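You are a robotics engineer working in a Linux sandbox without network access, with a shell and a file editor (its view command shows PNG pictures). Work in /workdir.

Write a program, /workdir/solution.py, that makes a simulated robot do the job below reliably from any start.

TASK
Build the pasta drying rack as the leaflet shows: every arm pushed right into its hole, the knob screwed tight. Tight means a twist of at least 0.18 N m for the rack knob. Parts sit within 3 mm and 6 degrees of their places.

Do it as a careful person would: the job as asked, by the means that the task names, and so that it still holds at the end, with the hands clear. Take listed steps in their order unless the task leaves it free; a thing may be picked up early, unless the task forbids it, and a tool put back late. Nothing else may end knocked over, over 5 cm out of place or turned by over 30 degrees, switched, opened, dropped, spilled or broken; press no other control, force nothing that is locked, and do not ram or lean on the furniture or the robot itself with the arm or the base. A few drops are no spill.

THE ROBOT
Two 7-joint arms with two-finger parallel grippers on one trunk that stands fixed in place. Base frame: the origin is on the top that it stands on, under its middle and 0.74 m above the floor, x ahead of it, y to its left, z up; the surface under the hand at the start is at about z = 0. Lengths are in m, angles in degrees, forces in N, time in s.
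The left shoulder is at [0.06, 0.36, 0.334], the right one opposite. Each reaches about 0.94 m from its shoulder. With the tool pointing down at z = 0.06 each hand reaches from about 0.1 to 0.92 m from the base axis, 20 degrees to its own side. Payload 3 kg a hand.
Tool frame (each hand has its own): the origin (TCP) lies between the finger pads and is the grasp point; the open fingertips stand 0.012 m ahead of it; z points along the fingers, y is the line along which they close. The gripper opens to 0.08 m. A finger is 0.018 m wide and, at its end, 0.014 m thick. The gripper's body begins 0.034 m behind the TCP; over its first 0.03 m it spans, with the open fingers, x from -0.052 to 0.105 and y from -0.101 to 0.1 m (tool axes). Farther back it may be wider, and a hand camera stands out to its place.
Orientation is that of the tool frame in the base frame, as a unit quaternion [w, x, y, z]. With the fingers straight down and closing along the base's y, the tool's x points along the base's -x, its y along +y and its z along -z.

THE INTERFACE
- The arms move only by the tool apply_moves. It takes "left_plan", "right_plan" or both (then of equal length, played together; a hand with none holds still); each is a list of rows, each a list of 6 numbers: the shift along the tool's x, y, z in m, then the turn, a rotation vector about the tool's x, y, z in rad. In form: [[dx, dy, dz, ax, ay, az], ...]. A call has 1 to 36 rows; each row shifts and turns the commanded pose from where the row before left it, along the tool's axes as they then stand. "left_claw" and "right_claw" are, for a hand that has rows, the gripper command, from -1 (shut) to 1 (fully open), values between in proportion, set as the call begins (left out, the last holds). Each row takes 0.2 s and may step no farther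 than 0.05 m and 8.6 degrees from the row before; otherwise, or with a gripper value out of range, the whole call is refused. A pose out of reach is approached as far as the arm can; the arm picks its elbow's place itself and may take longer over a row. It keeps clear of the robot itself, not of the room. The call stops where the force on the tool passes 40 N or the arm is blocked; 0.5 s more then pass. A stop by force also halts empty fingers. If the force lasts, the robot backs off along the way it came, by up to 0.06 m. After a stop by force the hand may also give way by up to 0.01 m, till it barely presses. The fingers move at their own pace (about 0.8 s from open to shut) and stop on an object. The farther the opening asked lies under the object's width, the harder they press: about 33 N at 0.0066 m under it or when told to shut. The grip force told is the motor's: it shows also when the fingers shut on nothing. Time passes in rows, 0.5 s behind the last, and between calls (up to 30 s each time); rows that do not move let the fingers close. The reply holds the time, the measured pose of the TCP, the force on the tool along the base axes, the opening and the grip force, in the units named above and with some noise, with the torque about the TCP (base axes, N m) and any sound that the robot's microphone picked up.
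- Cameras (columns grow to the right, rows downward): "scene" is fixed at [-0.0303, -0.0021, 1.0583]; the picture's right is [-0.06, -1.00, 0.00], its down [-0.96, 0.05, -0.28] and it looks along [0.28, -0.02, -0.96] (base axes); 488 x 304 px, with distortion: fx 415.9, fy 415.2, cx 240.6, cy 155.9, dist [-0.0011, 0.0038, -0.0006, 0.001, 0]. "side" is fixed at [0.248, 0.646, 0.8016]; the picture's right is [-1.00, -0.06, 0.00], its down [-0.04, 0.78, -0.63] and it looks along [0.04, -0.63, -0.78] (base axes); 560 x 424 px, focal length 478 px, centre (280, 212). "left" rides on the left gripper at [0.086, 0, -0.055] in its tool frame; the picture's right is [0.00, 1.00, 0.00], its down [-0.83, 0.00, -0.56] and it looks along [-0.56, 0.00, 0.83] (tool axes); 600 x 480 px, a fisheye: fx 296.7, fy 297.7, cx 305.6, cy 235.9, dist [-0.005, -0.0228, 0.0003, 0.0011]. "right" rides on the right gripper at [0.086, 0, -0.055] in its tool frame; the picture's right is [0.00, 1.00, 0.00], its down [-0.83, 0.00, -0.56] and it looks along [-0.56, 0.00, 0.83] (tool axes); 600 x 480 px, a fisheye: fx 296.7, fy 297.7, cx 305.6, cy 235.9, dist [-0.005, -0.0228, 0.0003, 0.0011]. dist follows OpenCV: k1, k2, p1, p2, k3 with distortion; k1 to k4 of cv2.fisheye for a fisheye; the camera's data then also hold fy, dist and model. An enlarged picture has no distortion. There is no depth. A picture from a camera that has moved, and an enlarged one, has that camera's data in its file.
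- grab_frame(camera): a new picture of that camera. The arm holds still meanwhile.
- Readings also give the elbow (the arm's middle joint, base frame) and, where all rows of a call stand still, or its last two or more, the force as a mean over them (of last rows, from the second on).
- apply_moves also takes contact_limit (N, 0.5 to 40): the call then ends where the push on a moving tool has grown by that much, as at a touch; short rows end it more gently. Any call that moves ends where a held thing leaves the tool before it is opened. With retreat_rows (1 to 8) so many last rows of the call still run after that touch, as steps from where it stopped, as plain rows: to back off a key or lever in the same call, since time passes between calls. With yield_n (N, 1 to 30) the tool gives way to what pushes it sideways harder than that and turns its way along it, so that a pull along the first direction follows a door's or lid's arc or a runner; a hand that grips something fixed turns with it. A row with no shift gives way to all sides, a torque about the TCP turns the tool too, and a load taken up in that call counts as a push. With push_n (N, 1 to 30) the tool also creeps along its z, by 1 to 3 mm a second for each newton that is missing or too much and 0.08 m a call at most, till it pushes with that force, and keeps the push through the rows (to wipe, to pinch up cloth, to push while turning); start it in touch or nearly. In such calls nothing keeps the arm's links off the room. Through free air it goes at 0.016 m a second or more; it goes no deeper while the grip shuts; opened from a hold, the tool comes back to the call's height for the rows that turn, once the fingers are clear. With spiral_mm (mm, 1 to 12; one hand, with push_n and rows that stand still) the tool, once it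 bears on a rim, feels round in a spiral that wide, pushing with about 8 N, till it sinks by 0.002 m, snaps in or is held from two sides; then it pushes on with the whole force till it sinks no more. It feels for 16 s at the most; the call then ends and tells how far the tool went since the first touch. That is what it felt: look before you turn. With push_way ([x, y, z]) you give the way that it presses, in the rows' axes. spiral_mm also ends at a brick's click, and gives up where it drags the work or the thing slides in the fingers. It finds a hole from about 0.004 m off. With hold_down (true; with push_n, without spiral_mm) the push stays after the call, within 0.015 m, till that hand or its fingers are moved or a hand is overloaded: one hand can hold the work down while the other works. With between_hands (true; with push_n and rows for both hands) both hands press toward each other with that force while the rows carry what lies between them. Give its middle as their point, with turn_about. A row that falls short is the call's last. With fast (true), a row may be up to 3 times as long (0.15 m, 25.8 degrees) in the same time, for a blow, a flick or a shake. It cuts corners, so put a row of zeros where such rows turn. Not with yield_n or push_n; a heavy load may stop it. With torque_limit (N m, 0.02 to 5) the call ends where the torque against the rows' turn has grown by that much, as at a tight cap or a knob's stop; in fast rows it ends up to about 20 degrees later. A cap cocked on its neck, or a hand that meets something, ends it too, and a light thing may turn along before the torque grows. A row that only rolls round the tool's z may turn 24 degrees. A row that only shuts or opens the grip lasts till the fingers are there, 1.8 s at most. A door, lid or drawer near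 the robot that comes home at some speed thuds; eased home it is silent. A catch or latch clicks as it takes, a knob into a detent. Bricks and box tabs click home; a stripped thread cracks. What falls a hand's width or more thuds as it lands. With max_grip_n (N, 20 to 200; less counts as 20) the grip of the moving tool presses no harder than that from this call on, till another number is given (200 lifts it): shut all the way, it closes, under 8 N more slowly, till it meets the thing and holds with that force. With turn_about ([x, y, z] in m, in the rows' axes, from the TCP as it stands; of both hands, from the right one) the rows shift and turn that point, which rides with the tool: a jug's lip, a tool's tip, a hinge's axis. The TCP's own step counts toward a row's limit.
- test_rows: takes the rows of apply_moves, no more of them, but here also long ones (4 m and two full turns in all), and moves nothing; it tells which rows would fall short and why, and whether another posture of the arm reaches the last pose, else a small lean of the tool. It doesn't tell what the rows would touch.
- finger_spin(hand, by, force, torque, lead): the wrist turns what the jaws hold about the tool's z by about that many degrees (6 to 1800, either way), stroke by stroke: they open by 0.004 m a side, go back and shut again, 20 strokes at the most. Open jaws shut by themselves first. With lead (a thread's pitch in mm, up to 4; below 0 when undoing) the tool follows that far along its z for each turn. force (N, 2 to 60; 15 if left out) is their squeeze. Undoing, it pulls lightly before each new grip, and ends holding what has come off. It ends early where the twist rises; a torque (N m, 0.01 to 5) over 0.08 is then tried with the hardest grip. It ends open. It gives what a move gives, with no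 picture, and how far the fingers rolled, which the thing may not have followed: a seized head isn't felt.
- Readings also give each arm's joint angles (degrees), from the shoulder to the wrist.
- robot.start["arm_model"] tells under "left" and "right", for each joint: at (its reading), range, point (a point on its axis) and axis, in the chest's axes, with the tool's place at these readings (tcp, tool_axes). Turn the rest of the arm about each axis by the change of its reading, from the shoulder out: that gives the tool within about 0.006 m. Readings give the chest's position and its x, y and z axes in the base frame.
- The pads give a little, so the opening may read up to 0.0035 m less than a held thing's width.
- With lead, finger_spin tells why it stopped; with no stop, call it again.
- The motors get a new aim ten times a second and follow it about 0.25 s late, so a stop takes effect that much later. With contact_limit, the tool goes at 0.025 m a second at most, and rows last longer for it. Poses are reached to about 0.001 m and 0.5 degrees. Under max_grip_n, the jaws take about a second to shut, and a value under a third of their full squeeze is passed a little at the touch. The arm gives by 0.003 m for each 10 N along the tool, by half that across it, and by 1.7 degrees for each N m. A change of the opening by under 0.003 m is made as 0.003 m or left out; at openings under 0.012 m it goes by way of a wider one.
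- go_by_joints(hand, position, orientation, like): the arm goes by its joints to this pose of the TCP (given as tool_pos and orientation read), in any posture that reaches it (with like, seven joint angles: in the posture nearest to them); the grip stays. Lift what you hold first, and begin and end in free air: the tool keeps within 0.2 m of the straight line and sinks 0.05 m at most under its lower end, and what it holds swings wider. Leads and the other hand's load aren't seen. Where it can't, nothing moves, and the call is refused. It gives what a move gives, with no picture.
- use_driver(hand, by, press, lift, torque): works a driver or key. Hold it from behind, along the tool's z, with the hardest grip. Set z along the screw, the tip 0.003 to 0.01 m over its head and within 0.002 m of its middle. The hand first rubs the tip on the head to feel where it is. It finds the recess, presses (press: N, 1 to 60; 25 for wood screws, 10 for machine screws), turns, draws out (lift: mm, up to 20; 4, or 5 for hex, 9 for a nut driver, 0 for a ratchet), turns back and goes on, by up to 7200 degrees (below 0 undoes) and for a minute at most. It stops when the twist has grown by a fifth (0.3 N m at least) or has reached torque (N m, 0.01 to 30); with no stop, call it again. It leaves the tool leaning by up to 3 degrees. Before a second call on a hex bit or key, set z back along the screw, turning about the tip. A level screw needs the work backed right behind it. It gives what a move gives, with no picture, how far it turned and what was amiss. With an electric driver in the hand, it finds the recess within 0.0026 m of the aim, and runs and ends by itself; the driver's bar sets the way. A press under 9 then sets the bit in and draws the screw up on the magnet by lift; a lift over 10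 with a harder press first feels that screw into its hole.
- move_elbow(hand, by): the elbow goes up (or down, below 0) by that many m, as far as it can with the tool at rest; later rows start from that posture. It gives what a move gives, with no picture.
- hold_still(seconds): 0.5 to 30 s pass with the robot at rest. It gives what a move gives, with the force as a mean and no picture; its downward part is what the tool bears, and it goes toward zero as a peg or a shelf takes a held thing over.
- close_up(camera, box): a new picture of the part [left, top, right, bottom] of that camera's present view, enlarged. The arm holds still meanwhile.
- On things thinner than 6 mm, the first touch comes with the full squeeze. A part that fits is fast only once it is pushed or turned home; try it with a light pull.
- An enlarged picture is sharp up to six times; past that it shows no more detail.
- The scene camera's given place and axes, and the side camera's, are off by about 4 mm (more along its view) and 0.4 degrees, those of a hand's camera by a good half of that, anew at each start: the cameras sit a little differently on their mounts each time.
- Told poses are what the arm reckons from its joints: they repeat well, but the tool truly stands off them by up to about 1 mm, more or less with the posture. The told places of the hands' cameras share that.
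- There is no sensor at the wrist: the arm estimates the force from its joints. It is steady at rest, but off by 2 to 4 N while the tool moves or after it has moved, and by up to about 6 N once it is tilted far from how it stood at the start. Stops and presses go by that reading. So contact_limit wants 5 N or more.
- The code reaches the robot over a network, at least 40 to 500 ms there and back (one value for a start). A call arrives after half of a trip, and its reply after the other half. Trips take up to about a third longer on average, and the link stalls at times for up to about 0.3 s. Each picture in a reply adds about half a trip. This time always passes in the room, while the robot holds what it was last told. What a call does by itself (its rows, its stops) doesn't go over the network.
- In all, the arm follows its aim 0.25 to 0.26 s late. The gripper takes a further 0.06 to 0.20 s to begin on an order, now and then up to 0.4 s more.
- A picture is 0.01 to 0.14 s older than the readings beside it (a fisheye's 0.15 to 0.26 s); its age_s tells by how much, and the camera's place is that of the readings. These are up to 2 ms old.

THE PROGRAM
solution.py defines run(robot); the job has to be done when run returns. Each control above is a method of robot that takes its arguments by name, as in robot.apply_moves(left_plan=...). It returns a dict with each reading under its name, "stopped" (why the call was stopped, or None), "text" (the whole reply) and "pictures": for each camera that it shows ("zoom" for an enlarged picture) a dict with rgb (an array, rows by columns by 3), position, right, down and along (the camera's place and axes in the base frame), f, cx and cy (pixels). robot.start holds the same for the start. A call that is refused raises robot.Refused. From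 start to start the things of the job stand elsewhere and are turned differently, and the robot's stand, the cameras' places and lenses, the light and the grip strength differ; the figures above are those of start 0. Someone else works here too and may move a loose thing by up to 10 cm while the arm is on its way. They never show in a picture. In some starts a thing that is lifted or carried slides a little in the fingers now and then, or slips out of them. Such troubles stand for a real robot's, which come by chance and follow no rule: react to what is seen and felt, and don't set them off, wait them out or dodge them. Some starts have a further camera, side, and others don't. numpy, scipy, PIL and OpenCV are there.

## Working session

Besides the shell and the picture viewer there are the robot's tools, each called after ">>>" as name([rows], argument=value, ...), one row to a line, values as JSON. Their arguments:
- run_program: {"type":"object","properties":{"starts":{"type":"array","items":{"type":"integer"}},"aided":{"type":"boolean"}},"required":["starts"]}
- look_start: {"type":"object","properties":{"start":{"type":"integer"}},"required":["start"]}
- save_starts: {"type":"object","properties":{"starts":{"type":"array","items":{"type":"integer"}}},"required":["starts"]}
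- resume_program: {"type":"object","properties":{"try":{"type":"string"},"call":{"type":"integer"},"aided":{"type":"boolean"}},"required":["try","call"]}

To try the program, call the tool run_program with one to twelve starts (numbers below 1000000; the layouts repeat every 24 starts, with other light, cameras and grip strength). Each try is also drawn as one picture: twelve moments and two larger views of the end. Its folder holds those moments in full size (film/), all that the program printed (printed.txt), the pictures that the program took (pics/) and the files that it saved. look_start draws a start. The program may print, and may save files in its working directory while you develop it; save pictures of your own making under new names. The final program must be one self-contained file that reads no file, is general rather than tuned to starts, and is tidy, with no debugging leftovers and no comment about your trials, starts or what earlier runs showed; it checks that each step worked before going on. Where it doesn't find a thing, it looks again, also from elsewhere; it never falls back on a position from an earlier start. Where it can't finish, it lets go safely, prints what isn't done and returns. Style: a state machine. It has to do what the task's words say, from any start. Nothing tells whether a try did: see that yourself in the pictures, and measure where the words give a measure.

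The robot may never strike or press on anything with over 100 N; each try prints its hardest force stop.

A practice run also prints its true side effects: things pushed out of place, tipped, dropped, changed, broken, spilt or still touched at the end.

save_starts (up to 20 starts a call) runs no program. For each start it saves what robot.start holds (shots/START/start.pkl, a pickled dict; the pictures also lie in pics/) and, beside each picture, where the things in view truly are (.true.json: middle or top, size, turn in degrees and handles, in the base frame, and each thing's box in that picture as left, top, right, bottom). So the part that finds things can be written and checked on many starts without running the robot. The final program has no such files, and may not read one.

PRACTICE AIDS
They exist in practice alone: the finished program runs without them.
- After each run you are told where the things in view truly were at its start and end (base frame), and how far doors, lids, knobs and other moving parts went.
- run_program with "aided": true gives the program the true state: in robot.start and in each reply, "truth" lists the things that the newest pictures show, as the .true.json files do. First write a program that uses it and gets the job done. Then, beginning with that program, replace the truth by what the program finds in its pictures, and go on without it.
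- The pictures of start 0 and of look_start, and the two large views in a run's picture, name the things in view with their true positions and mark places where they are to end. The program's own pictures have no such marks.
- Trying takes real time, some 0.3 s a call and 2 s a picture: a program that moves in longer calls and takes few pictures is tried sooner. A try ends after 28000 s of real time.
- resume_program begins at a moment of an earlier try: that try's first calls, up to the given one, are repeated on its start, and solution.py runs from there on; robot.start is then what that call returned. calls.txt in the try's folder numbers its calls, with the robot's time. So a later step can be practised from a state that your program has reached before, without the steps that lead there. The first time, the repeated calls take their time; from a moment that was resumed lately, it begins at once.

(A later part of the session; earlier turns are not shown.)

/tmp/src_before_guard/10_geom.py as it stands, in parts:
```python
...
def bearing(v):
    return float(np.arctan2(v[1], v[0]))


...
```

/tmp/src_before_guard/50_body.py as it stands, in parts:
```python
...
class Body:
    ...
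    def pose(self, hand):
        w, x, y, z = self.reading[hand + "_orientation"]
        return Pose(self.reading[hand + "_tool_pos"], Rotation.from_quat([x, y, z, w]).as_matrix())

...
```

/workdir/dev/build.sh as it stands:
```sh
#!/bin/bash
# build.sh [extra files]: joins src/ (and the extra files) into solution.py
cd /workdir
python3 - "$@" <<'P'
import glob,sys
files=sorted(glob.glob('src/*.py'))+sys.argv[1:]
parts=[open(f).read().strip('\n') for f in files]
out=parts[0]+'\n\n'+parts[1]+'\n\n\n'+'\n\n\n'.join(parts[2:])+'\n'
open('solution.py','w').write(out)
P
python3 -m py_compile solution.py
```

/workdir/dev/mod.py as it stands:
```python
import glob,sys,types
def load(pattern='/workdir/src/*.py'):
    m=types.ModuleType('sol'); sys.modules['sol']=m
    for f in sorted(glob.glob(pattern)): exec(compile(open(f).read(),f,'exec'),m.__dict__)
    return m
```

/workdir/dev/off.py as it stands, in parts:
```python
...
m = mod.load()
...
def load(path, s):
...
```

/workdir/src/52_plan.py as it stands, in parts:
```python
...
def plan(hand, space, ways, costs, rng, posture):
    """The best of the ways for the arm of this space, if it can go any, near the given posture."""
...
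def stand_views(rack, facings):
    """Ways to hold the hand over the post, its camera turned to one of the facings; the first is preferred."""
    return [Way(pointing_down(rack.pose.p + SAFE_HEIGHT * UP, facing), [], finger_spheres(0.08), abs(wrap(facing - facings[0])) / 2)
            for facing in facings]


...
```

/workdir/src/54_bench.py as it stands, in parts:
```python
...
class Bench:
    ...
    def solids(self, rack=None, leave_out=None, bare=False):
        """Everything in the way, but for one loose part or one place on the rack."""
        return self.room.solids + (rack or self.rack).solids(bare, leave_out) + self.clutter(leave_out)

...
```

```bash
cd /workdir && cat src/48_find.py src/20_arm.py src/50_body.py
```

```text
# ---------------------------------------------------------------- finding things


def level_grid(low, high, pitch, height):
    """Points in a level plane; rows run along y and columns along x."""
    x, y = np.meshgrid(np.arange(low[0], high[0], pitch), np.arange(low[1], high[1], pitch))
    return np.dstack([x, y, np.full_like(x, height)])


def warmth(rgb):
    """How far a colour is from blue toward red, whatever its brightness; wood is warm."""
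    return np.log((rgb[..., 0] + 4.0) / (rgb[..., 2] + 4.0))


def greenness(rgb):
    return np.log((rgb[..., 1] + 4.0) / (rgb[..., 0] + 4.0))


def colours_at(picture, points):
    return sample(picture.rgb, np.clip(picture.project(points), 0, picture.size - 1)[None])[0]


def find_leaflet(pictures):
    """The pose of the leaflet's middle, its z up the slope, where a pale sheet of its size best stands out."""
    slope, rng = axes(np.cos(LEAFLET_LEAN) * heading(0) + np.sin(LEAFLET_LEAN) * UP, heading(0)), np.random.default_rng(0)
    sides = np.repeat([(0, 1, 0), (0, -1, 0), (0, 0, 1), (0, 0, -1)], 10, 0)
    border = (sides + np.tile(np.linspace(-0.9, 0.9, 10), 4)[:, None] * sides[:, [0, 2, 1]]) * LEAFLET_SIZE / 2
    middle = slope[:, 2] * LEAFLET_SIZE[2] / 2
    pale = [np.log(smooth(picture.rgb.min(2).astype(np.float32), 1) + 4) for picture in pictures]
    feet = level_grid((0.35, -0.5), (0.7, 0.5), 0.012, 0.0).reshape(-1, 3)  # x, y and turn
    for margin in (0.02, 0.015, 0.01, 0.007, 0.005):
        turns, contrast = rot(feet[:, 2:] * UP).transpose(0, 2, 1), 0
        inner, outer = ((middle + (border + e * sides) @ slope.T) @ turns + feet[:, None] * (1, 1, 0) for e in (-margin, margin))
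        for picture, image in zip(pictures, pale):
            step = sample(image, picture.project(inner)) - sample(image, picture.project(outer))
            contrast += (np.clip(step, -0.4, 0.4) * picture.frames(outer)).mean(1)
        likeliest = feet[np.argsort(-contrast)[:100]]
        feet = np.repeat(likeliest, 20, 0) + margin * rng.normal(size=(2000, 3)) * (0.5, 0.5, 2)
    return Pose(flat(likeliest[0]), rot(likeliest[0, 2] * UP)) * Pose(middle, slope)


def table_edge(pictures, outward, distances, sideways, hiding):
    """How far in this direction the warm tabletop ends."""
    grid = distances[:, None, None] * outward + sideways[:, None] * np.cross(UP, outward)
    steps, count = 0, 10
    for picture in pictures:
        seen = picture.shows(grid.reshape(-1, 3), hiding).reshape(grid.shape[:2])
        tone = warmth(sample(smooth(picture.rgb.astype(np.float32), 1), picture.project(grid)))
        steps += (np.clip(tone[:-4] - tone[4:], -0.15, 0.15) * (seen[:-4] & seen[4:])).sum(1)
        count += (seen[:-4] & seen[4:]).sum(1)
    return float(distances[2 + np.argmax(np.convolve(steps / count, (1, 2, 3, 2, 1), "same"))])


class Room:
    """The tabletop's extent, and the walls and the leaflet that stand where it ends."""

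    def __init__(self, pictures):
        self.leaflet = find_leaflet(pictures)
        easel = Obstacles(boxes=[(self.leaflet * Pose((0.1, 0, 0)), LEAFLET_SIZE / 2 + (0.102, 0.005, 0.003))])
        outward, across = np.arange(0.4, 1.1, 0.005), np.arange(-0.5, 0.5, 0.01)
        self.front = table_edge(pictures, heading(0), outward[30:], across, easel)
        along = np.arange(0.2, self.front, 0.01)
        self.left = table_edge(pictures[:1], heading(np.pi / 2), outward, -along, easel)
        self.right = -table_edge(pictures[1:], heading(-np.pi / 2), outward, along, easel)
        self.solids = Obstacles(planes=[(UP, 0.0), (-heading(0), -self.front), (heading(np.pi / 2), self.right)])
        self.solids += self._overhang(0.25, 0.72) + self._overhang(0.12, 0.58) + easel + POLE

    def _overhang(self, depth, height):
        """Space by the front wall that is kept free for a shelf."""
        return Obstacles(boxes=[(Pose((self.front, 0, height + 0.5)), np.array([depth, 2, 0.5]))])

    def holds(self, points):
        """Which of the points lie over the open table."""
        return self.solids.distance(points * (1, 1, 0) + 0.02 * UP) > 0.005


class Overhead:
    """A picture redrawn as the table would look from straight above, in which shapes are sought by their outlines."""

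    HEIGHT = 0.022

    def __init__(self, picture, room, pitch=0.001):
        self.picture, self.pitch = picture, pitch
        coarse = level_grid((-0.15, -1.0), (0.8, 0.8), 0.01, self.HEIGHT).reshape(-1, 3)
        coarse = coarse[room.holds(coarse) & (unit(picture.frame.p - coarse)[:, 2] > 0.6)]
        coarse = coarse[picture.shows(coarse)]
        self.empty = len(coarse) < 10
        if self.empty:
            return
        low = coarse.min(0)[:2] - 0.02
        self.grid = level_grid(low, coarse.max(0)[:2] + 0.02, pitch, self.HEIGHT)
        marks = np.zeros(self.grid.shape[:2], np.uint8)
        marks[tuple(np.round((coarse[:, :2] - low) / pitch).astype(int).T[::-1])] = 1
        self.seen = (cv2.dilate(marks, np.ones((int(0.011 / pitch) + 1,) * 2)) > 0) & picture.frames(self.grid)
        self.rgb = sample(smooth(picture.rgb.astype(np.float32), 0.6), picture.project(self.grid))
        field = Edges(self.rgb, 0.9).field(1.5) * self.seen[..., None]
        self.field = field / np.maximum(np.linalg.norm(field, axis=2, keepdims=True), 1)

    def guesses(self, shape, rests, count, least=0.25):
        """The likeliest poses of a shape that lies in one of these ways."""
        if self.empty:
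            return []
        scores, heights = [], []
        for rest in rests:
            points, tangents = shape.outline(rest.inverse()(5 * UP + 0.01))
            points, tangents = rest(points), tangents @ rest.R.T
            low = points[:, 2] < rest.p[2] + 0.03
            points, normals = points[low], doubled(unit(np.cross(tangents[low], UP)[:, :2]))
            cells = np.round(points[:, 1::-1] / self.pitch).astype(int)
            half = np.abs(cells).max(0)
            kernel = np.zeros((*(2 * half + 1), 2), np.float32)
            np.add.at(kernel, tuple((cells + half).T), normals / len(points))
            scores.append(sum(cv2.filter2D(self.field[..., k], -1, kernel[..., k], borderType=cv2.BORDER_CONSTANT)
                              for k in range(2)))
            heights.append(points[:, 2].mean())
        which, best = np.argmax(scores, 0), np.max(scores, 0) * self.seen
        peak = (best >= cv2.dilate(best, np.ones((17, 17)))) & (best > least)
        eye, out = self.picture.frame.p, []
        for row, column in np.argwhere(peak)[np.argsort(-best[peak])][:count]:
            k = which[row, column]
            place = eye + (self.grid[row, column] - eye) * (eye[2] - heights[k]) / (eye[2] - self.HEIGHT)
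            out.append((best[row, column], rests[k].shifted(flat(place))))
        return out


def leaning(height, tilt, count, period=2 * np.pi):
    """Poses at this height whose axes lean by the tilt, all round."""
    return [Pose(height * UP, rot(tilt * heading(angle))) for angle in np.arange(count) * period / count]


# How the parts usually lie: kind, resting poses, doubt along the part's own axes, and guesses to try in a picture.
USUAL_RESTS = [
    (WHITE, leaning(0.017, 0, 1), (0.004, 0.004, 0.005, 0.12, 0.12, 0), 4),
    (SPACER, leaning(0.015, 0, 1) + leaning(0.017, 0.45, 8), (0.004, 0.004, 0.005, 0.15, 0.15, 0), 4),
    (KNOB, leaning(0.021, 0, 1), (0.004, 0.004, 0.005, 0.05, 0.05, 0), 3),
    (ARM, [Pose(0.02 * UP, axes(heading(angle), UP)) for angle in np.arange(45) * np.pi / 45],
     (0.007, 0.005, 0.007, 0.03, 0.02, 0), 12),
]
# How they may lie after a fall.
ODD_RESTS = [
    (WHITE, leaning(0.017, np.pi, 1), (0.004, 0.004, 0.005, 0.15, 0.15, 0), 3),
    (WHITE, leaning(0.022, 0.4, 8), (0.004, 0.004, 0.006, 0.15, 0.15, 0), 3),
    (WHITE, leaning(0.031, np.pi / 2, 24), (0.005, 0.005, 0.005, 0.1, 0.1, 0), 40),
    (SPACER, leaning(0.018, np.pi / 2, 12, np.pi), (0.005, 0.005, 0.005, 0.15, 0.15, 0), 30),
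    (KNOB, leaning(0.021, np.pi, 1), (0.004, 0.004, 0.005, 0.1, 0.1, 0), 3),
    (KNOB, leaning(0.019, np.pi / 2, 24), (0.005, 0.005, 0.005, 0.15, 0.15, 0), 30),
    (ARM, [Pose(0.011 * UP, pose.R) for pose in USUAL_RESTS[-1][1]], (0.009, 0.007, 0.009, 0.04, 0.1, 0), 12),
]


def kind_by_colour(picture, kind, pose):
    """Tells the hubs apart by their rims, which have no glare, and the other parts from what is not of wood."""
    if kind in HUBS:
        rim = ring(kind.radius - 0.002, (kind.half - 0.0015) * pose.z[2], 32)[0]
        shade = np.median(greenness(colours_at(picture, pose(rim))))
        return GREEN if shade > 0.08 else RED if shade < -0.65 else WHITE
    inside = np.vstack([ring(0.65 * kind.radius, z, 8)[0] for z in np.linspace(-0.85, 0.85, 9) * kind.half])
    return kind if np.percentile(warmth(colours_at(picture, pose(inside))), 20) > 0.45 else None


def find_parts(picture, room, rests):
    """The parts that lie wholly in the picture; the same one may be found more than once."""
    overhead, parts = Overhead(picture, room), []
    for kind, poses, spread, count in rests:
        for score, guess in overhead.guesses(kind.rough, poses, count):
            fit = Fit([picture], kind.rough, guess, spread, guess.R).search(480)
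            if fit.quality > 0.58 and fit.seen > 0.92 and (kind is not ARM or fit.ends > 0.25):
                if found := kind_by_colour(picture, kind, fit.pose):
                    parts.append(Part(found, fit.pose, fit.quality + score / 2))
    return parts


def find_fallen(picture, bench, kind):
    """What may be a part of this kind lying anyhow, away from the known parts; the likeliest first."""
    rests, parts = [rest for rest in USUAL_RESTS + ODD_RESTS if rest[0].rough is kind.rough], []
    for part in sorted(find_parts(picture, bench.room, rests), key=lambda part: -part.quality):
        if part.kind is kind and not any(part.overlaps(other) for other in bench.parts + parts):
            parts.append(part)
    return parts
# ---------------------------------------------------------------- arm model


def _hand_spheres():
    """Spheres (x, y, z, radius) round the gripper's body, its camera and the last link, in the tool frame."""
    out = [(0, y, z, 0.028) for y in np.linspace(-0.077, 0.077, 7) for z in (-0.058, -0.085)]
    out += [(0, side * y, z, r) for side in (-1, 1) for y, z, r in ((0.085, -0.11, 0.022), (0.065, -0.13, 0.028))]
    out += [(-0.035, 0, z, 0.024) for z in (-0.054, -0.07)]
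    out += [(0.09, 0, -0.064, 0.022), (0.062, 0, -0.076, 0.012), (0.04, 0, -0.085, 0.012)]
    out += [(0, 0, z, 0.047) for z in (-0.125, -0.155)]
    return np.array(out)


def finger_spheres(opening):
    w = opening / 2
    return np.array([(x, s * (w + y), z, r) for s in (-1, 1) for x in (-0.003, 0.003)
                     for y, z, r in ((0.007, 0.004, 0.008), (0.012, -0.008, 0.008), (0.019, -0.023, 0.01))])


class ArmModel:
    """Forward and inverse kinematics of one arm, and spheres that cover its links."""

    def __init__(self, data, chest):
        self.at = np.radians(data["at"])
        self.low, self.high = np.radians(data["range"]).T
        self.low[5] = 0.05  # the wrist never bends the other way
        self.points = chest(data["point"])
        self.axes = unit(np.array(data["axis"]) @ chest.R.T)
        tool = chest.R @ np.array(data["tool_axes"]).T
        self.tool = Pose(chest(data["tcp"]), axes(tool[:, 2], tool[:, 0]))
        self.shoulder = self.points[1]
        self.cross = np.array([np.cross(np.eye(3), a) for a in self.axes])
        self.easy = np.radians([0, -20, 0, 135, 0, 60, 0])
        self._cover_links()

    def _cover_links(self):
        shoulder, upper, elbow, wrist = self.points[1:5]
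        a2, a4 = self.axes[[1, 3]]
        a6 = -np.sign(shoulder[1]) * self.axes[5]
        fore = self.axes[4] * np.sign(self.axes[4] @ (wrist - elbow))
        foot = flat(shoulder)
        links = [
            [(foot + (-x, 0, 0.03), r) for x, r in ((0.0, 0.078), (0.06, 0.1))] + [(foot + 0.08 * UP, 0.07)]
            + [(foot + z * UP, 0.065) for z in (0.12, 0.16, 0.2, 0.25)],
            [(shoulder + s * a2, 0.066) for s in (-0.066, 0, 0.066)],
            [(shoulder + t * (upper - shoulder), 0.064) for t in (0.25, 0.45)],
            [(shoulder + t * (upper - shoulder), 0.064) for t in (0.62, 0.8)]
            + [(elbow + s * a4, 0.064) for s in (-0.05, 0.05)],
            [(wrist - t * fore, 0.064) for t in (0.32, 0.26)],
            [(wrist - 0.2 * fore, 0.06), (wrist - 0.18 * fore + 0.05 * a6, 0.05), (wrist + 0.072 * a6, 0.058)]
            + [(wrist - t * fore + 0.085 * a6, 0.04) for t in (0.06, 0.115)],
            [(wrist, 0.058)] + [(self.tool((0, 0, z)), 0.054) for z in (-0.2, -0.25)],
        ]
        self.link = np.array([i for i, spheres in enumerate(links) for _ in spheres])
        self.centres = np.array([c for spheres in links for c, _ in spheres])
        self.radii = np.array([r for spheres in links for _, r in spheres])
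        self.hand = _hand_spheres()
        self.foot = Obstacles(rods=[(c, c, r) for c, r in links[0] + [(shoulder, 0.07)]])

    def frames(self, q):
        """Turn and shift of each link (the foot first) from the model's own posture, for rows of joint angles."""
        q = np.atleast_2d(q) - self.at
        R = np.empty((len(q), 8, 3, 3))
        t = np.zeros((len(q), 8, 3))
        R[:, 0] = np.eye(3)
        for i, K in enumerate(self.cross):
            turn = np.eye(3) + np.sin(q[:, i, None, None]) * K + (1 - np.cos(q[:, i, None, None])) * (K @ K)
            R[:, i + 1] = R[:, i] @ turn
            t[:, i + 1] = t[:, i] + (R[:, i] - R[:, i + 1]) @ self.points[i]
        return R, t

    def forward(self, q):
        R, t = self.frames(q)
        return Pose(t[0, 7] + R[0, 7] @ self.tool.p, R[0, 7] @ self.tool.R)

    def spheres(self, q, extra):
        """Centres and radii of the links' spheres, the hand's, and the extra ones given in the tool frame."""
        R, t = self.frames(q)
        riding = np.vstack([self.hand, extra])
        links = np.einsum("nkij,kj->nki", R[:, self.link], self.centres) + t[:, self.link]
        hand = self.tool(riding[:, :3]) @ R[:, 7].transpose(0, 2, 1) + t[:, 7, None]
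        return np.concatenate([links, hand], 1), np.concatenate([self.radii, riding[:, 3]])

    def solve(self, pose, seeds, rounds=40):
        """Joint angles that reach the pose from each seed by least motion, and which of them got there."""
        q = np.atleast_2d(seeds).copy()
        low, high = self.low + 0.03, self.high - 0.03
        for _ in range(rounds):
            R, t = self.frames(q)
            tcp = t[:, 7] + R[:, 7] @ self.tool.p
            error = np.hstack([pose.p - tcp, 0.25 * rotvec(pose.R @ (R[:, 7] @ self.tool.R).transpose(0, 2, 1))])
            size = np.linalg.norm(error, axis=1)
            if size.max() < 1e-4:
                break
            spin = np.einsum("nkij,kj->nki", R[:, :7], self.axes)
            lever = tcp[:, None] - np.einsum("nkij,kj->nki", R[:, :7], self.points) - t[:, :7]
            J = np.concatenate([np.cross(spin, lever), 0.25 * spin], 2)
            error *= np.minimum(1, 0.1 / (size + 1e-9))[:, None]
            for _ in range(2):
                step = (J @ np.linalg.solve(J.transpose(0, 2, 1) @ J + 2e-4 * np.eye(6), error[..., None]))[..., 0]
                J[((q <= low) & (step < 0)) | ((q >= high) & (step > 0))] = 0
            q = np.clip(q + step, low, high)
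        return q, size < 5e-4

    def seeds(self, points, rng):
        """For each point, a random posture that is turned roughly toward it."""
        q = self.easy + rng.normal(size=(len(points), 7)) * [0.5, 0.4, 0.6, 0.2, 0.6, 0.3, 0]
        away = points - self.shoulder
        q[:, 0] += np.arctan2(away[:, 1], away[:, 0]) * self.axes[0, 2] * rng.uniform(0.3, 1, len(q))
        q[:, 6] = rng.uniform(self.low[6], self.high[6], len(q))
        return np.clip(q, self.low + 0.1, self.high - 0.1)

    def follow(self, R, points, seeds):
        """Joint paths (way, step, joint) along rows of points at fixed orientations, and which of them hold."""
        q, reached = self.solve(Pose(points[:, 0], R), seeds)
        path = [q]
        for k in range(1, points.shape[1]):
            q, there = self.solve(Pose(points[:, k], R), q, 6)
            reached &= there & (np.abs(q - path[-1]).max(1) < 0.4)
            path.append(q)
        return np.stack(path, 1), reached

    def strain(self, q):
        """How awkward each posture is: twisted links, or joints near their limits."""
        slack = np.minimum(q - self.low, self.high - q).min(-1)
        twist = 0.06 * q[..., 2] ** 2 + 0.04 * q[..., 4] ** 2
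        return twist + 1.5 * np.maximum(0.3 - slack, 0)
# ---------------------------------------------------------------- the robot


class Setback(Exception):
    """A step did not work; the state machine looks again, near the clue if there is one, and retries."""

    def __init__(self, why, clue=None):
        super().__init__(why)
        self.clue = clue


class Mishap(Setback):
    """A setback in which a part may have fallen or the rack may have been knocked."""


class StandLost(Mishap):
    """The stand has to be found anew."""


class Body:
    """The robot's controls in terms of poses."""

    def __init__(self, robot):
        self.robot, self.reading = robot, robot.start
        chest = Pose(robot.start["chest position"], np.array(robot.start["chest axes"]).T)
        self.arms = {hand: ArmModel(robot.start["arm_model"][hand], chest) for hand in HANDS}
        self.lens = {name: Picture(data) for name, data in robot.start["pictures"].items()}
        self.mount = {hand: self.pose(hand).inverse() * self.lens[hand].told for hand in HANDS}
        self.correction = {name: Pose() for name in self.lens}

    def pose(self, hand):
        w, x, y, z = self.reading[hand + "_orientation"]
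        return Pose(self.reading[hand + "_tool_pos"], Rotation.from_quat([x, y, z, w]).as_matrix())

    def joints(self, hand):
        return np.radians(self.reading[hand + "_joint angles"])

    def opening(self, hand):
        return self.reading[hand + "_width"]

    def force(self, hand):
        return np.array(self.reading[hand + "_force"])

    def swing(self, hand, q, pose):
        """Goes by the joints to a pose, in the posture nearest to q."""
        x, y, z, w = Rotation.from_matrix(pose.R).as_quat()
        self.reading = self.robot.go_by_joints(hand=hand, position=pose.p.tolist(), like=np.degrees(q).tolist(),
                                               orientation=[float(v) for v in (w, x, y, z)])
        return self.reading["stopped"]

    def glide(self, hand, goal, pace=0.035, opening=None, settle=0, **options):
        """Goes straight to a pose, at most pace in a row, and tells why it was stopped, if it was."""
        here = self.pose(hand)
        distance, angle = here.gap(goal)
        count = int(max(distance / pace, angle / 0.13)) + 1
        poses = [here.toward(goal, k / count) for k in range(count + 1)]
        steps = [a.inverse() * b for a, b in zip(poses, poses[1:])]
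        rows = [[*step.p.tolist(), *rotvec(step.R).tolist()] for step in steps] + [[0.0] * 6] * settle
        if opening is not None:
            options[hand + "_claw"] = opening / 0.04 - 1
        for first in range(0, len(rows), 36):
            self.reading = self.robot.apply_moves(**{hand + "_plan": rows[first:first + 36]}, **options)
            if self.reading["stopped"]:
                break
        return self.reading["stopped"]

    def nudge(self, hand, offsets):
        """Passes small offsets from where the tool is told to be, so that a push that it has is kept."""
        steps = np.diff([np.zeros(3), *offsets], axis=0) @ self.pose(hand).R
        self.reading = self.robot.apply_moves(**{hand + "_plan": [[*step.tolist(), 0, 0, 0] for step in steps]})
        return self.reading["stopped"]

    def jaws(self, hand, opening, **options):
        """Sets the opening, with the arm at rest."""
        self.reading = self.robot.apply_moves(**{hand + "_plan": [[0.0] * 6], hand + "_claw": opening / 0.04 - 1}, **options)

    def spin(self, hand, degrees):
        """Screws on what is between the fingers, and tells why it stopped early, if it did."""
        self.reading = self.robot.finger_spin(hand=hand, by=degrees, force=20, torque=KNOB_TORQUE, lead=1000 * STUD_PITCH)
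        return self.reading["stopped"]

    def camera(self, name, tool=None):
        """A camera's frame; for a hand's camera, with the tool as it stands or at the given pose."""
        told = (tool or self.pose(name)) * self.mount[name] if name in HANDS else self.lens[name].told
        return told * self.correction[name]

    def look(self, name, points=None):
        """A picture from a camera, enlarged round the points if any are given."""
        lens = self.lens[name]
        if points is None and name in HANDS:
            return Picture(self.robot.grab_frame(camera=name)["pictures"][name], self.correction[name], self.solids(name))
        low, high = np.zeros(2), lens.size
        if points is not None:
            pixels = lens.project(points, self.camera(name))
            half = np.clip(np.ptp(pixels, axis=0).max() / 2, 50, lens.size.min() / 2)
            middle = np.clip((pixels.min(0) + pixels.max(0)) / 2, half, lens.size - half)
            low, high = middle - half, middle + half
        reply = self.robot.close_up(camera=name, box=[int(v) for v in (*low, *high)])
        return Picture(reply["pictures"]["zoom"], self.correction[name], self.solids(name))

    def solids(self, camera=None):
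        """The robot's own parts, as they may block the view of this camera."""
        balls, boxes = [], []
        for hand in HANDS:
            tool, arm = self.pose(hand), self.arms[hand]
            centres, radii = arm.spheres(self.joints(hand), finger_spheres(self.opening(hand)))
            keep = np.ones(len(radii), bool)
            if hand == camera:
                keep[len(arm.link):len(arm.link) + len(arm.hand)] = False
                boxes.append((tool * Pose((0, 0, -0.07)), np.array([0.0235, 0.102, 0.0335])))
            balls += [(c, c, r) for c, r in zip(centres[0, keep], radii[keep])]
        return Obstacles(rods=balls, boxes=boxes)
```

```bash
cd /workdir && ls runs/043_start62 runs/043_start62/files 2>/dev/null | head -60; cat dev/off.py; cat dev/hook.py; cat dev/resume.sh; cat src/30_space.py
```

```text
runs/043_start62:
bare.png
calls.txt
f0008_spot_stand.jpg
f0010_spot_stand.jpg
film
film.png
k0006_FIND_STAND.pkl
k0010_CALIBRATE.pkl
k0010_CHOOSE.pkl
k0010_FINISH.pkl
k0012_END.pkl
log.txt
moves.txt
pics
printed.txt
solution.py
"""offline helpers: load a checkpoint without a robot"""
import mod, pickle, gzip, glob, numpy as np, types, truth
m = mod.load()
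class Fake:
    class Refused(Exception): pass
def load(path, s):
    class U(pickle.Unpickler):
        def persistent_load(self, t): return m.State[t[1]] if t[0] == 'state' else Fake() if t[0] == 'robot' else None if t[0] == 'none' else getattr(m, t[1])
        def find_class(self, module, name):
            return getattr(m, name) if hasattr(m, name) and not module.startswith(('numpy', 'collections', 'builtins')) else super().find_class(module, name)
    j = U(gzip.open(path, 'rb')).load()
    j.body.reading = dict(pickle.load(open(f'/workdir/shots/{s % 24}/start.pkl', 'rb')))
    st = j.body.reading; chest = m.Pose(st['chest position'], np.array(st['chest axes']).T)
    j.body.arms = {h: m.ArmModel(st['arm_model'][h], chest) for h in m.HANDS}
    for h in m.HANDS: j.body.reading[h + '_joint angles'] = np.degrees(m.PARKED)
    return j
def bench_of(s):
    for d in sorted(d for d in glob.glob('/workdir/runs/*_start*') if d.split('start')[1].isdigit() and int(d.split('start')[1]) % 24 == s % 24)[::-1]:
        f = glob.glob(d + '/k*_MOVE_STAND.pkl')
        if f:
            j = load(sorted(f)[0], s); ps = []
            for f in sorted(glob.glob(d + '/pics/00[4-7]_left.png') + glob.glob(d + '/pics/00[4-7]_right.png'))[:2]:
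                a = json.load(open(f[:-3] + 'json')); a['rgb'] = cv2.imread(f)[..., ::-1].copy(); ps.append(m.Picture(a))
            j.bench.room = m.Room(ps); return j
def compare(j, s):
    T = truth.load(s % 24); out = []
    for p in j.bench.parts:
        t = min(T, key=lambda t: np.linalg.norm(np.array(t['centre']) - p.pose.p))
        d = (p.pose.p - t['centre']) * 1000
        ok = all(w in t['name'] for w in p.kind.name.split())
        tilt = np.degrees(p.tilt) if p.kind is not m.ARM else 0
        if not ok or np.abs(d).max() > 4 or (p.kind is not m.ARM and abs(tilt - t['tilt']) > 7): out.append(f"{p.kind.name} {p.pose.p.round(3)} vs {t['name']} d{d.round(1)} tilt {tilt:.0f}/{t['tilt']} q{p.quality:.2f}")
    return out
import json, cv2
def picture(run, n, j, hand=None):
    d = json.load(open(f'/workdir/runs/{run}/pics/{n:03d}_zoom.json')); d['rgb'] = cv2.imread(f'/workdir/runs/{run}/pics/{n:03d}_zoom.png')[..., ::-1].copy()
    return m.Picture(d, j.body.correction[hand] if hand else None)
import time as _time, json as _json, os as _os
_log = open('log.txt', 'w'); _mlog = open('moves.txt', 'w'); _t0 = _time.time(); _n = [0]; _job = [None]; _truth = [[]]
def _say(*a):
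    print(f"{_time.time()-_t0:5.0f} {_job[0].body.reading['time']:6.1f} c{_n[0]}", *a, file=_log, flush=True)
def _mm(v): return np.round(np.asarray(v) * 1000, 1).tolist()
class _Spy:
    def __init__(self, robot): self.r = robot; self.start = robot.start; self.Refused = robot.Refused
    def __getattr__(self, name):
        f = getattr(self.r, name)
        def call(**k):
            try: out = f(**k)
            except self.Refused as e:
                _say('REFUSED', name, str(e)[:300]); raise
            _n[0] += 1
            if out.get('truth'): _truth[0] = out['truth']
            if 'left_tool_pos' in out:
                h = k.get('hand') or ('left' if 'left_plan' in k else 'right' if 'right_plan' in k else _job[0].worker.hand if _job[0].worker else 'left')
                rows = k.get(h + '_plan', [])
                print(_n[0], f"{out['time']:.1f}", name[:5], h[0], len(rows), _mm(out[h + '_tool_pos']), np.round(out[h + '_orientation'], 4).tolist(), 'F', out[h + '_force'], 'M', out[h + '_moment'], 'w', out[h + '_width'], 'q', out[h + '_joint angles'], (out.get('stopped') or '')[:300], file=_mlog, flush=True)
            if out.get('stopped'): _say('STOP', name, out['stopped'][:110].split('; the comm')[0])
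            if name == 'finger_spin': _say('SPIN', k, [l for l in out['text'].split('\n') if not l.startswith(('left_', 'right_', 'chest', 'time'))], [x for x in out if not x.startswith(('left_', 'right_', 'chest', 'time'))], out[k['hand'] + '_tool_pos'], out[k['hand'] + '_moment'])
            for line in out.get('text', '').split('\n'):
                if 'sound' in line.lower() or 'heard' in line.lower(): _say('SOUND', line[:200])
            return out
        return call
def _draw(fit, tag):
    ims = []
    for p in fit.pictures:
        im = (255 * (p.rgb / 255.0) ** 0.7).astype(np.uint8).copy()
        t = Trace(p, fit.shape, fit.pose, np.eye(3), fit.others)
        if len(t.points):
            miss, clear = p.edges.nearest(t.pixels, t.normals, 2)
            for (u, v), a, c in zip(t.pixels, miss, clear):
                cv2.circle(im, (int(u * 16), int(v * 16)), 20, (0, 255, 255) if c > 0.4 and abs(a) < 1.5 else (255, 0, 255), -1, cv2.LINE_AA, 4)
        ims.append(cv2.resize(im, (600, 600)))
    cv2.imwrite(f'f{_n[0]:04d}_{tag}.jpg', np.hstack(ims)[..., ::-1])
_refine = Fit.refine
def _logged(self):
    import sys
    out = _refine(self); f = sys._getframe(1)
    if f.f_code.co_name == 'search': f = f.f_back
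    if f.f_code.co_name in ('fit', 'fit_stand', '<listcomp>'): f = f.f_back
    who = f.f_code.co_name
    if who != 'find_parts':
        o = self.offset(); tr = ''
        if _truth[0]:
            t = min(_truth[0], key=lambda t: np.linalg.norm((np.array(t['centre']) - (self.pose.p if self.shape.top < 0.2 else self.pose.p + 0.141 * UP))))
            tr = f"true {t['name'][-9:]} {_mm(self.pose.p - t['centre'])} yaw {t['yaw']} tilt {t['tilt']}"
        _say(f'  fit {who} q{self.quality:.2f} s{self.seen:.2f} p{_mm(self.pose.p)} d{_mm(o[:3])} {np.degrees(o[3:]).round(1).tolist()} yaw{np.degrees(bearing(self.pose.x)):.1f}', tr)
        _draw(self, who)
    return out
Fit.refine = _logged
def _wrap(cls, name, fmt):
    f = getattr(cls, name)
    def g(self, *a, **k):
        try: out = f(self, *a, **k)
        except Setback as e:
            if cls is Job: _say('SETBACK', name, e)
            raise
        fmt(self, a, out); return out
    setattr(cls, name, g)
def _parts(j): return ' '.join(f"{p.kind.name[:3]}({p.pose.p[0]:.3f},{p.pose.p[1]:.3f},{p.pose.p[2]*1e3:.0f},q{p.quality:.2f})" for p in j.bench.parts)
def _state(name):
    def fmt(j, a, out):
        extra = ''
        if name == 'choose' and out is State.PICK:
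            e = j.errand; extra = f"{e.part.kind.name} {_mm(e.part.pose.p)} {e.reach.hand} {e.then.name} {e.hole} score {e.score:.2f} q{np.degrees(e.reach.posture).round().tolist()}"
        if name == 'search': extra = _parts(j)
        if name == 'survey': r = j.bench.room; extra = f'{r.front:.3f} {r.right:.3f} {r.left:.3f} {r.leaflet((0,0,-.153)).round(3)}'
        if name == 'calibrate': extra = str({h: (_mm(j.body.correction[h].p), np.degrees(rotvec(j.body.correction[h].R)).round(2).tolist()) for h in HANDS}) + f' yaw {np.degrees(bearing(j.bench.rack.pose.x)):.1f}'
        _say(name.upper(), '->', out.name, extra)
        j.state = out; _dump(j, f'k{_n[0]:04d}_{out.name}.pkl')
    return fmt
for _s in State:
    if _s is not State.END: _wrap(Job, _s.name.lower(), _state(_s.name.lower()))
_wrap(Worker, 'feel', lambda w, a, out: _say('  feel left', round(out * 1000, 1), 'F', w.body.force(w.hand).tolist(), 'off', _mm((a[0].inverse() * w.tool).p)))
_wrap(Worker, 'grope', lambda w, a, out: _say('  grope', out, _mm(w.tool.p), w.body.force(w.hand).tolist()))
_wrap(Job, 'enter', lambda j, a, out: _say('  enter', out, 'F', j.worker.force.tolist()))
_wrap(Gauge, 'arm', lambda g, a, out: _say('  arm', a[0], out, 'PROUD' if a[0] in g.rack.proud else ''))
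_wrap(Worker, 'press', lambda w, a, out: _say('  pressed', w.force.tolist(), round((w.tool.p - a[0].p) @ a[1] * 1000, 1)))
_wrap(Worker, 'take', lambda w, a, out: _say('  shut', w.body.opening(w.hand)))
_wrap(Worker, 'travel', lambda w, a, out: _say('  at', w.hand, f'{a[0].score:.2f}', _mm(w.tool.p), 'dq', np.degrees(np.abs(w.body.joints(w.hand) - a[0].posture).max()).round()))
import pickle as _pickle, gzip as _gzip
def _dump(j, path):
    names = {id(v): k for k, v in globals().items() if isinstance(v, (Kind, Shape)) or (isinstance(v, type) and v.__module__ == Job.__module__)}
    class P(_pickle.Pickler):
        def persistent_id(self, o):
            if isinstance(o, State): return ('state', o.name)
            if isinstance(o, _Spy): return ('robot', '')
            if isinstance(o, BaseException) or o is j.body.reading: return ('none', '')
            if isinstance(o, np.ndarray) and o.dtype == np.uint8 and o.ndim == 3: return ('none', '')
            if id(o) in names: return ('global', names[id(o)])
    with _gzip.open(path, 'wb', 1) as f: P(f).dump(j)
def _load(path, robot):
    class U(_pickle.Unpickler):
        def persistent_load(self, t): return State[t[1]] if t[0] == 'state' else robot if t[0] == 'robot' else None if t[0] == 'none' else globals()[t[1]]
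    j = U(_gzip.open(path, 'rb')).load(); j.body.reading = robot.start
    return j
def run(robot):
    if globals().get('_CKPT'):
        j = _job[0] = _load(_CKPT, _Spy(robot)); _n[0] = int(_os.path.basename(_CKPT)[1:5]); j.body.reading = j.body.robot.hold_still(seconds=0.5)
    else:
        j = _job[0] = Job(_Spy(robot))
    _pre = globals().get('_prepare')
    if _pre: _pre(j)
    j.run()
    if j.bench: cv2.imwrite('bare.png', j.bench.bare.astype(np.uint8) * 255)
#!/bin/bash
# resume.sh <run dir> <checkpoint prefix> [extra files]
cd /workdir; f=$(ls /workdir/runs/$1/$2*.pkl | tail -1); shift; shift
echo "_CKPT = '$f'" > /tmp/ckpt.py; dev/build.sh dev/hook.py /tmp/ckpt.py "$@"; echo $f
# ---------------------------------------------------------------- obstacles and paths


class Obstacles:
    """Solids to keep clear of: rods (capsules), upright drums, boxes and the far sides of planes."""

    def __init__(self, rods=(), drums=(), boxes=(), planes=()):
        self.rods, self.drums, self.boxes, self.planes = list(rods), list(drums), list(boxes), list(planes)

    def __add__(self, other):
        return Obstacles(self.rods + other.rods, self.drums + other.drums,
                         self.boxes + other.boxes, self.planes + other.planes)

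    def distance(self, points):
        """Distance from each point to the nearest solid."""
        shape, points = points.shape[:-1], points.reshape(-1, 3)
        best = np.full(len(points), 1.0)
        if self.rods:
            start, end, radius = (np.array(column) for column in zip(*self.rods))
            span = end - start
            length2 = (span ** 2).sum(1) + 1e-12
            ahead = points @ span.T - (start * span).sum(1)
            share = np.clip(ahead / length2, 0, 1)
            apart2 = (points ** 2).sum(1)[:, None] - 2 * points @ start.T + (start ** 2).sum(1)
            best = (np.sqrt(np.maximum(apart2 - 2 * share * ahead + share ** 2 * length2, 0)) - radius).min(1)
        for pose, radius, half in self.drums:
            local = (points - pose.p) @ pose.R
            best = np.minimum(best, _outside(np.column_stack([np.hypot(*local.T[:2]) - radius, abs(local[:, 2]) - half])))
        for pose, half in self.boxes:
            best = np.minimum(best, _outside(abs((points - pose.p) @ pose.R) - half))
        for normal, level in self.planes:
            best = np.minimum(best, points @ normal - level)
        return best.reshape(shape)

    def blocks(self, points, eye):
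        """Which of the points a solid hides from the eye."""
        left = np.linalg.norm(eye - points, axis=1)
        way = (eye - points) / left[:, None]
        gone, hidden = np.full(len(points), 0.002), np.zeros(len(points), bool)
        while (open_ := ~hidden & (gone < left - 0.012)).any():
            gap = self.distance(points[open_] + way[open_] * gone[open_, None])
            hidden[open_] = gap < 0
            gone[open_] += np.maximum(gap, 0.003)
        return hidden


def _outside(excess):
    return np.linalg.norm(np.maximum(excess, 0), axis=1) + np.minimum(excess.max(1), 0)


# The robot's camera pole: its foot, its clamp, the pole and its head.
POLE = Obstacles(drums=[(Pose(0.03 * UP), 0.052, 0.03)], boxes=[(Pose(0.085 * UP), np.array([0.08, 0.03, 0.03]))],
                 rods=[(0.1 * UP, np.array([-0.16, 0, 0.8]), 0.021), ((-0.12, 0, 0.85), (-0.12, 0, 0.85), 0.09)])


def guarded(gap):
    """What a gap between two parts of the robot counts for: it stalls when they come within about 0.03 m."""
    return np.interp(gap, (0, 0.022, 0.032, 0.045, 1), (-0.018, LEAST_GAP, 0.005, 0.03, 1))


class Space:
    """Tells how freely one arm stands among the obstacles and the other arm, and finds joint paths through them."""

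    LINK_MARGIN = 0.008

    def __init__(self, arm, obstacles, other, extra=np.zeros((0, 4))):
        self.arm, self.obstacles, self.other, self.extra = arm, obstacles, other, extra
        count = len(arm.link)
        link = np.concatenate([arm.link, np.full(len(arm.hand) + len(extra), 7)])
        self.moving = link > 1
        self.margin = np.where(np.arange(len(link)) < count, self.LINK_MARGIN, 0.0)
        self.pairs = np.nonzero(((link[:, None] >= 5) & (link[None] <= 2))
                                | ((link[:, None] == 7) & (link[None] <= 4)))

    def clearance(self, q):
        """Least gap of each posture to the obstacles and to the robot itself."""
        centres, radii = self.arm.spheres(q, self.extra)
        outer = self.obstacles.distance(centres[:, self.moving]) - (radii + self.margin)[self.moving]
        other = self.other.distance(centres[:, self.moving]) - radii[self.moving]
        a, b = self.pairs
        own = np.linalg.norm(centres[:, a] - centres[:, b], axis=2) - radii[a] - radii[b]
        return np.minimum(outer.min(1), guarded(np.minimum(other.min(1), own.min(1))))

    def passable(self, a, b, gap):
        """Whether the straight joint move keeps the gap, or near its ends as much as they have."""
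        count = int(np.abs(b - a) @ [0.6, 0.6, 0.5, 0.5, 0.3, 0.3, 0.12] / 0.012) + 2
        path = np.linspace(a, b, count)
        clear = self.clearance(path)
        travelled = 0.002 * np.arange(count)
        needed = np.minimum(gap, np.minimum(clear[0] + travelled, clear[-1] + travelled[::-1]) - 0.003)
        return bool((clear >= needed).all())

    def route(self, start, goal, rng, gap, rounds=60):
        """Postures to pass on the way to the goal (the last of them), or None."""
        if self.passable(start, goal, gap):
            return [goal]
        trees = ([[start]], [[goal]])
        for branches in trees:
            end = branches[0][0]
            here = self.arm.forward(end)
            for height in (0.06, 0.14, max(0.2, SAFE_HEIGHT - here.p[2])):
                raised, reached = self.arm.solve(here.shifted(height * UP), branches[-1][-1])
                if not reached[0] or not self.passable(branches[-1][-1], raised[0], gap):
                    break
                branches.append(branches[-1] + [raised[0]])
        for k in range(rounds):
            branches, others = trees[k % 2], trees[1 - k % 2]
            for other in self._nearest(others, branches[-1][-1]):
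                if self.passable(branches[-1][-1], other[-1], gap):
                    path = branches[-1] + other[::-1]
                    return self._shortened(path[::-1] if k % 2 else path, gap)
            self._branch_out(others, (start + goal) / 2 if k % 3 else self.arm.easy, rng, gap)
        return None

    @staticmethod
    def _nearest(branches, q):
        return sorted(branches, key=lambda path: np.linalg.norm(path[-1] - q))[:2] + branches[-1:]

    def _branch_out(self, branches, middle, rng, gap):
        """Adds a path that ends in a free posture near the middle, or else in a freer one beside an end."""
        for centre, spread in ((middle, rng.uniform(0.2, 0.8)), (rng.choice([path[-1] for path in branches]), 0.12)):
            samples = np.clip(centre + spread * rng.normal(size=(24, 7)), self.arm.low + 0.1, self.arm.high - 0.1)
            sample = samples[np.argmax(self.clearance(samples))]
            for path in self._nearest(branches, sample):
                if self.clearance(sample)[0] > gap and self.passable(path[-1], sample, gap):
                    branches.append(path + [sample])
                    return

    def _shortened(self, path, gap):
        out, at = [], 0
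        while at < len(path) - 1:
            at = next((k for k in range(len(path) - 1, at + 1, -1) if self.passable(path[at], path[k], gap)), at + 1)
            out.append(path[at])
        return out
```

```bash
cd /workdir && dev/build.sh && cut -c1-200 runs/043_start62/log.txt | head -20; cat > /tmp/c62.py <<'P'
from off import *
import time
j = load('/workdir/runs/043_start62/k0010_CALIBRATE.pkl', 62)
w, rack = j.worker, j.bench.rack
print(rack.pose.p, j.bench.room.right, j.bench.room.left, j.bench.room.front, [j.body.arms[h].shoulder for h in m.HANDS])
for hand in m.HANDS:
    toward = m.bearing(rack.pose.p - j.body.arms[hand].shoulder)
    out=[]
    for turn in range(-180,180,20):
        views = m.stand_views(rack, toward + np.radians([turn]))
        r = w.plan(hand, views, j.bench.solids())
        out.append((turn, None if not r else round(r.score,2)))
    print(hand, out)
P
./py /tmp/c62.py
```

```text
   24    7.2 c6 SURVEY -> FIND_STAND 0.740 -0.880 0.425 [ 0.518 -0.215  0.   ]
   33    7.2 c8   fit spot_stand q0.15 s1.00 p[384.7, 331.7, -8.1] d[4.4, -8.2, -8.1] [0.0, -0.0, -0.0] yaw-0.0 
   38    7.2 c10   fit spot_stand q0.69 s0.99 p[244.1, -269.3, 1.4] d[-0.7, -0.7, 1.4] [0.1, 0.1, -0.0] yaw0.0 
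   38    7.2 c10 FIND_STAND -> CHOOSE 
   38    7.2 c10 CHOOSE -> CALIBRATE 
   38    7.2 c10 SETBACK calibrate out of reach
   38    7.2 c10 RECOVER -> CHOOSE 
   38    7.2 c10 CHOOSE -> CALIBRATE 
   38    7.2 c10 SETBACK calibrate out of reach
   38    7.2 c10 RECOVER -> CHOOSE 
   38    7.2 c10 CHOOSE -> CALIBRATE 
   38    7.2 c10 SETBACK calibrate out of reach
   38    7.2 c10 RECOVER -> CHOOSE 
   38    7.2 c10 CHOOSE -> CALIBRATE 
   38    7.2 c10 SETBACK calibrate out of reach
   38    7.2 c10 RECOVER -> CHOOSE 
   38    7.2 c10 CHOOSE -> CALIBRATE 
   38    7.2 c10 SETBACK calibrate out of reach
   38    7.2 c10 RECOVER -> FINISH 
   45   14.8 c12 FINISH -> END 
[ 0.24411225 -0.26932637  0.        ] -0.8800000000000004 0.42500000000000004 0.7400000000000003 [array([0.0598, 0.3599, 0.3341]), array([ 0.0598, -0.3601,  0.3341])]
left [(-180, None), (-160, None), (-140, None), (-120, None), (-100, None), (-80, None), (-60, None), (-40, None), (-20, None), (0, None), (20, None), (40, None), (60, None), (80, None), (100, None), (120, None), (140, None), (160, None)]
right [(-180, np.float64(0.74)), (-160, np.float64(0.73)), (-140, np.float64(0.74)), (-120, np.float64(0.72)), (-100, np.float64(0.73)), (-80, np.float64(0.75)), (-60, np.float64(0.79)), (-40, np.float64(0.77)), (-20, np.float64(0.76)), (0, np.float64(0.77)), (20, np.float64(0.79)), (40, np.float64(0.77)), (60, np.float64(0.76)), (80, np.float64(0.74)), (100, np.float64(0.74)), (120, np.float64(0.75)), (140, np.float64(0.74)), (160, np.float64(0.75))]
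```

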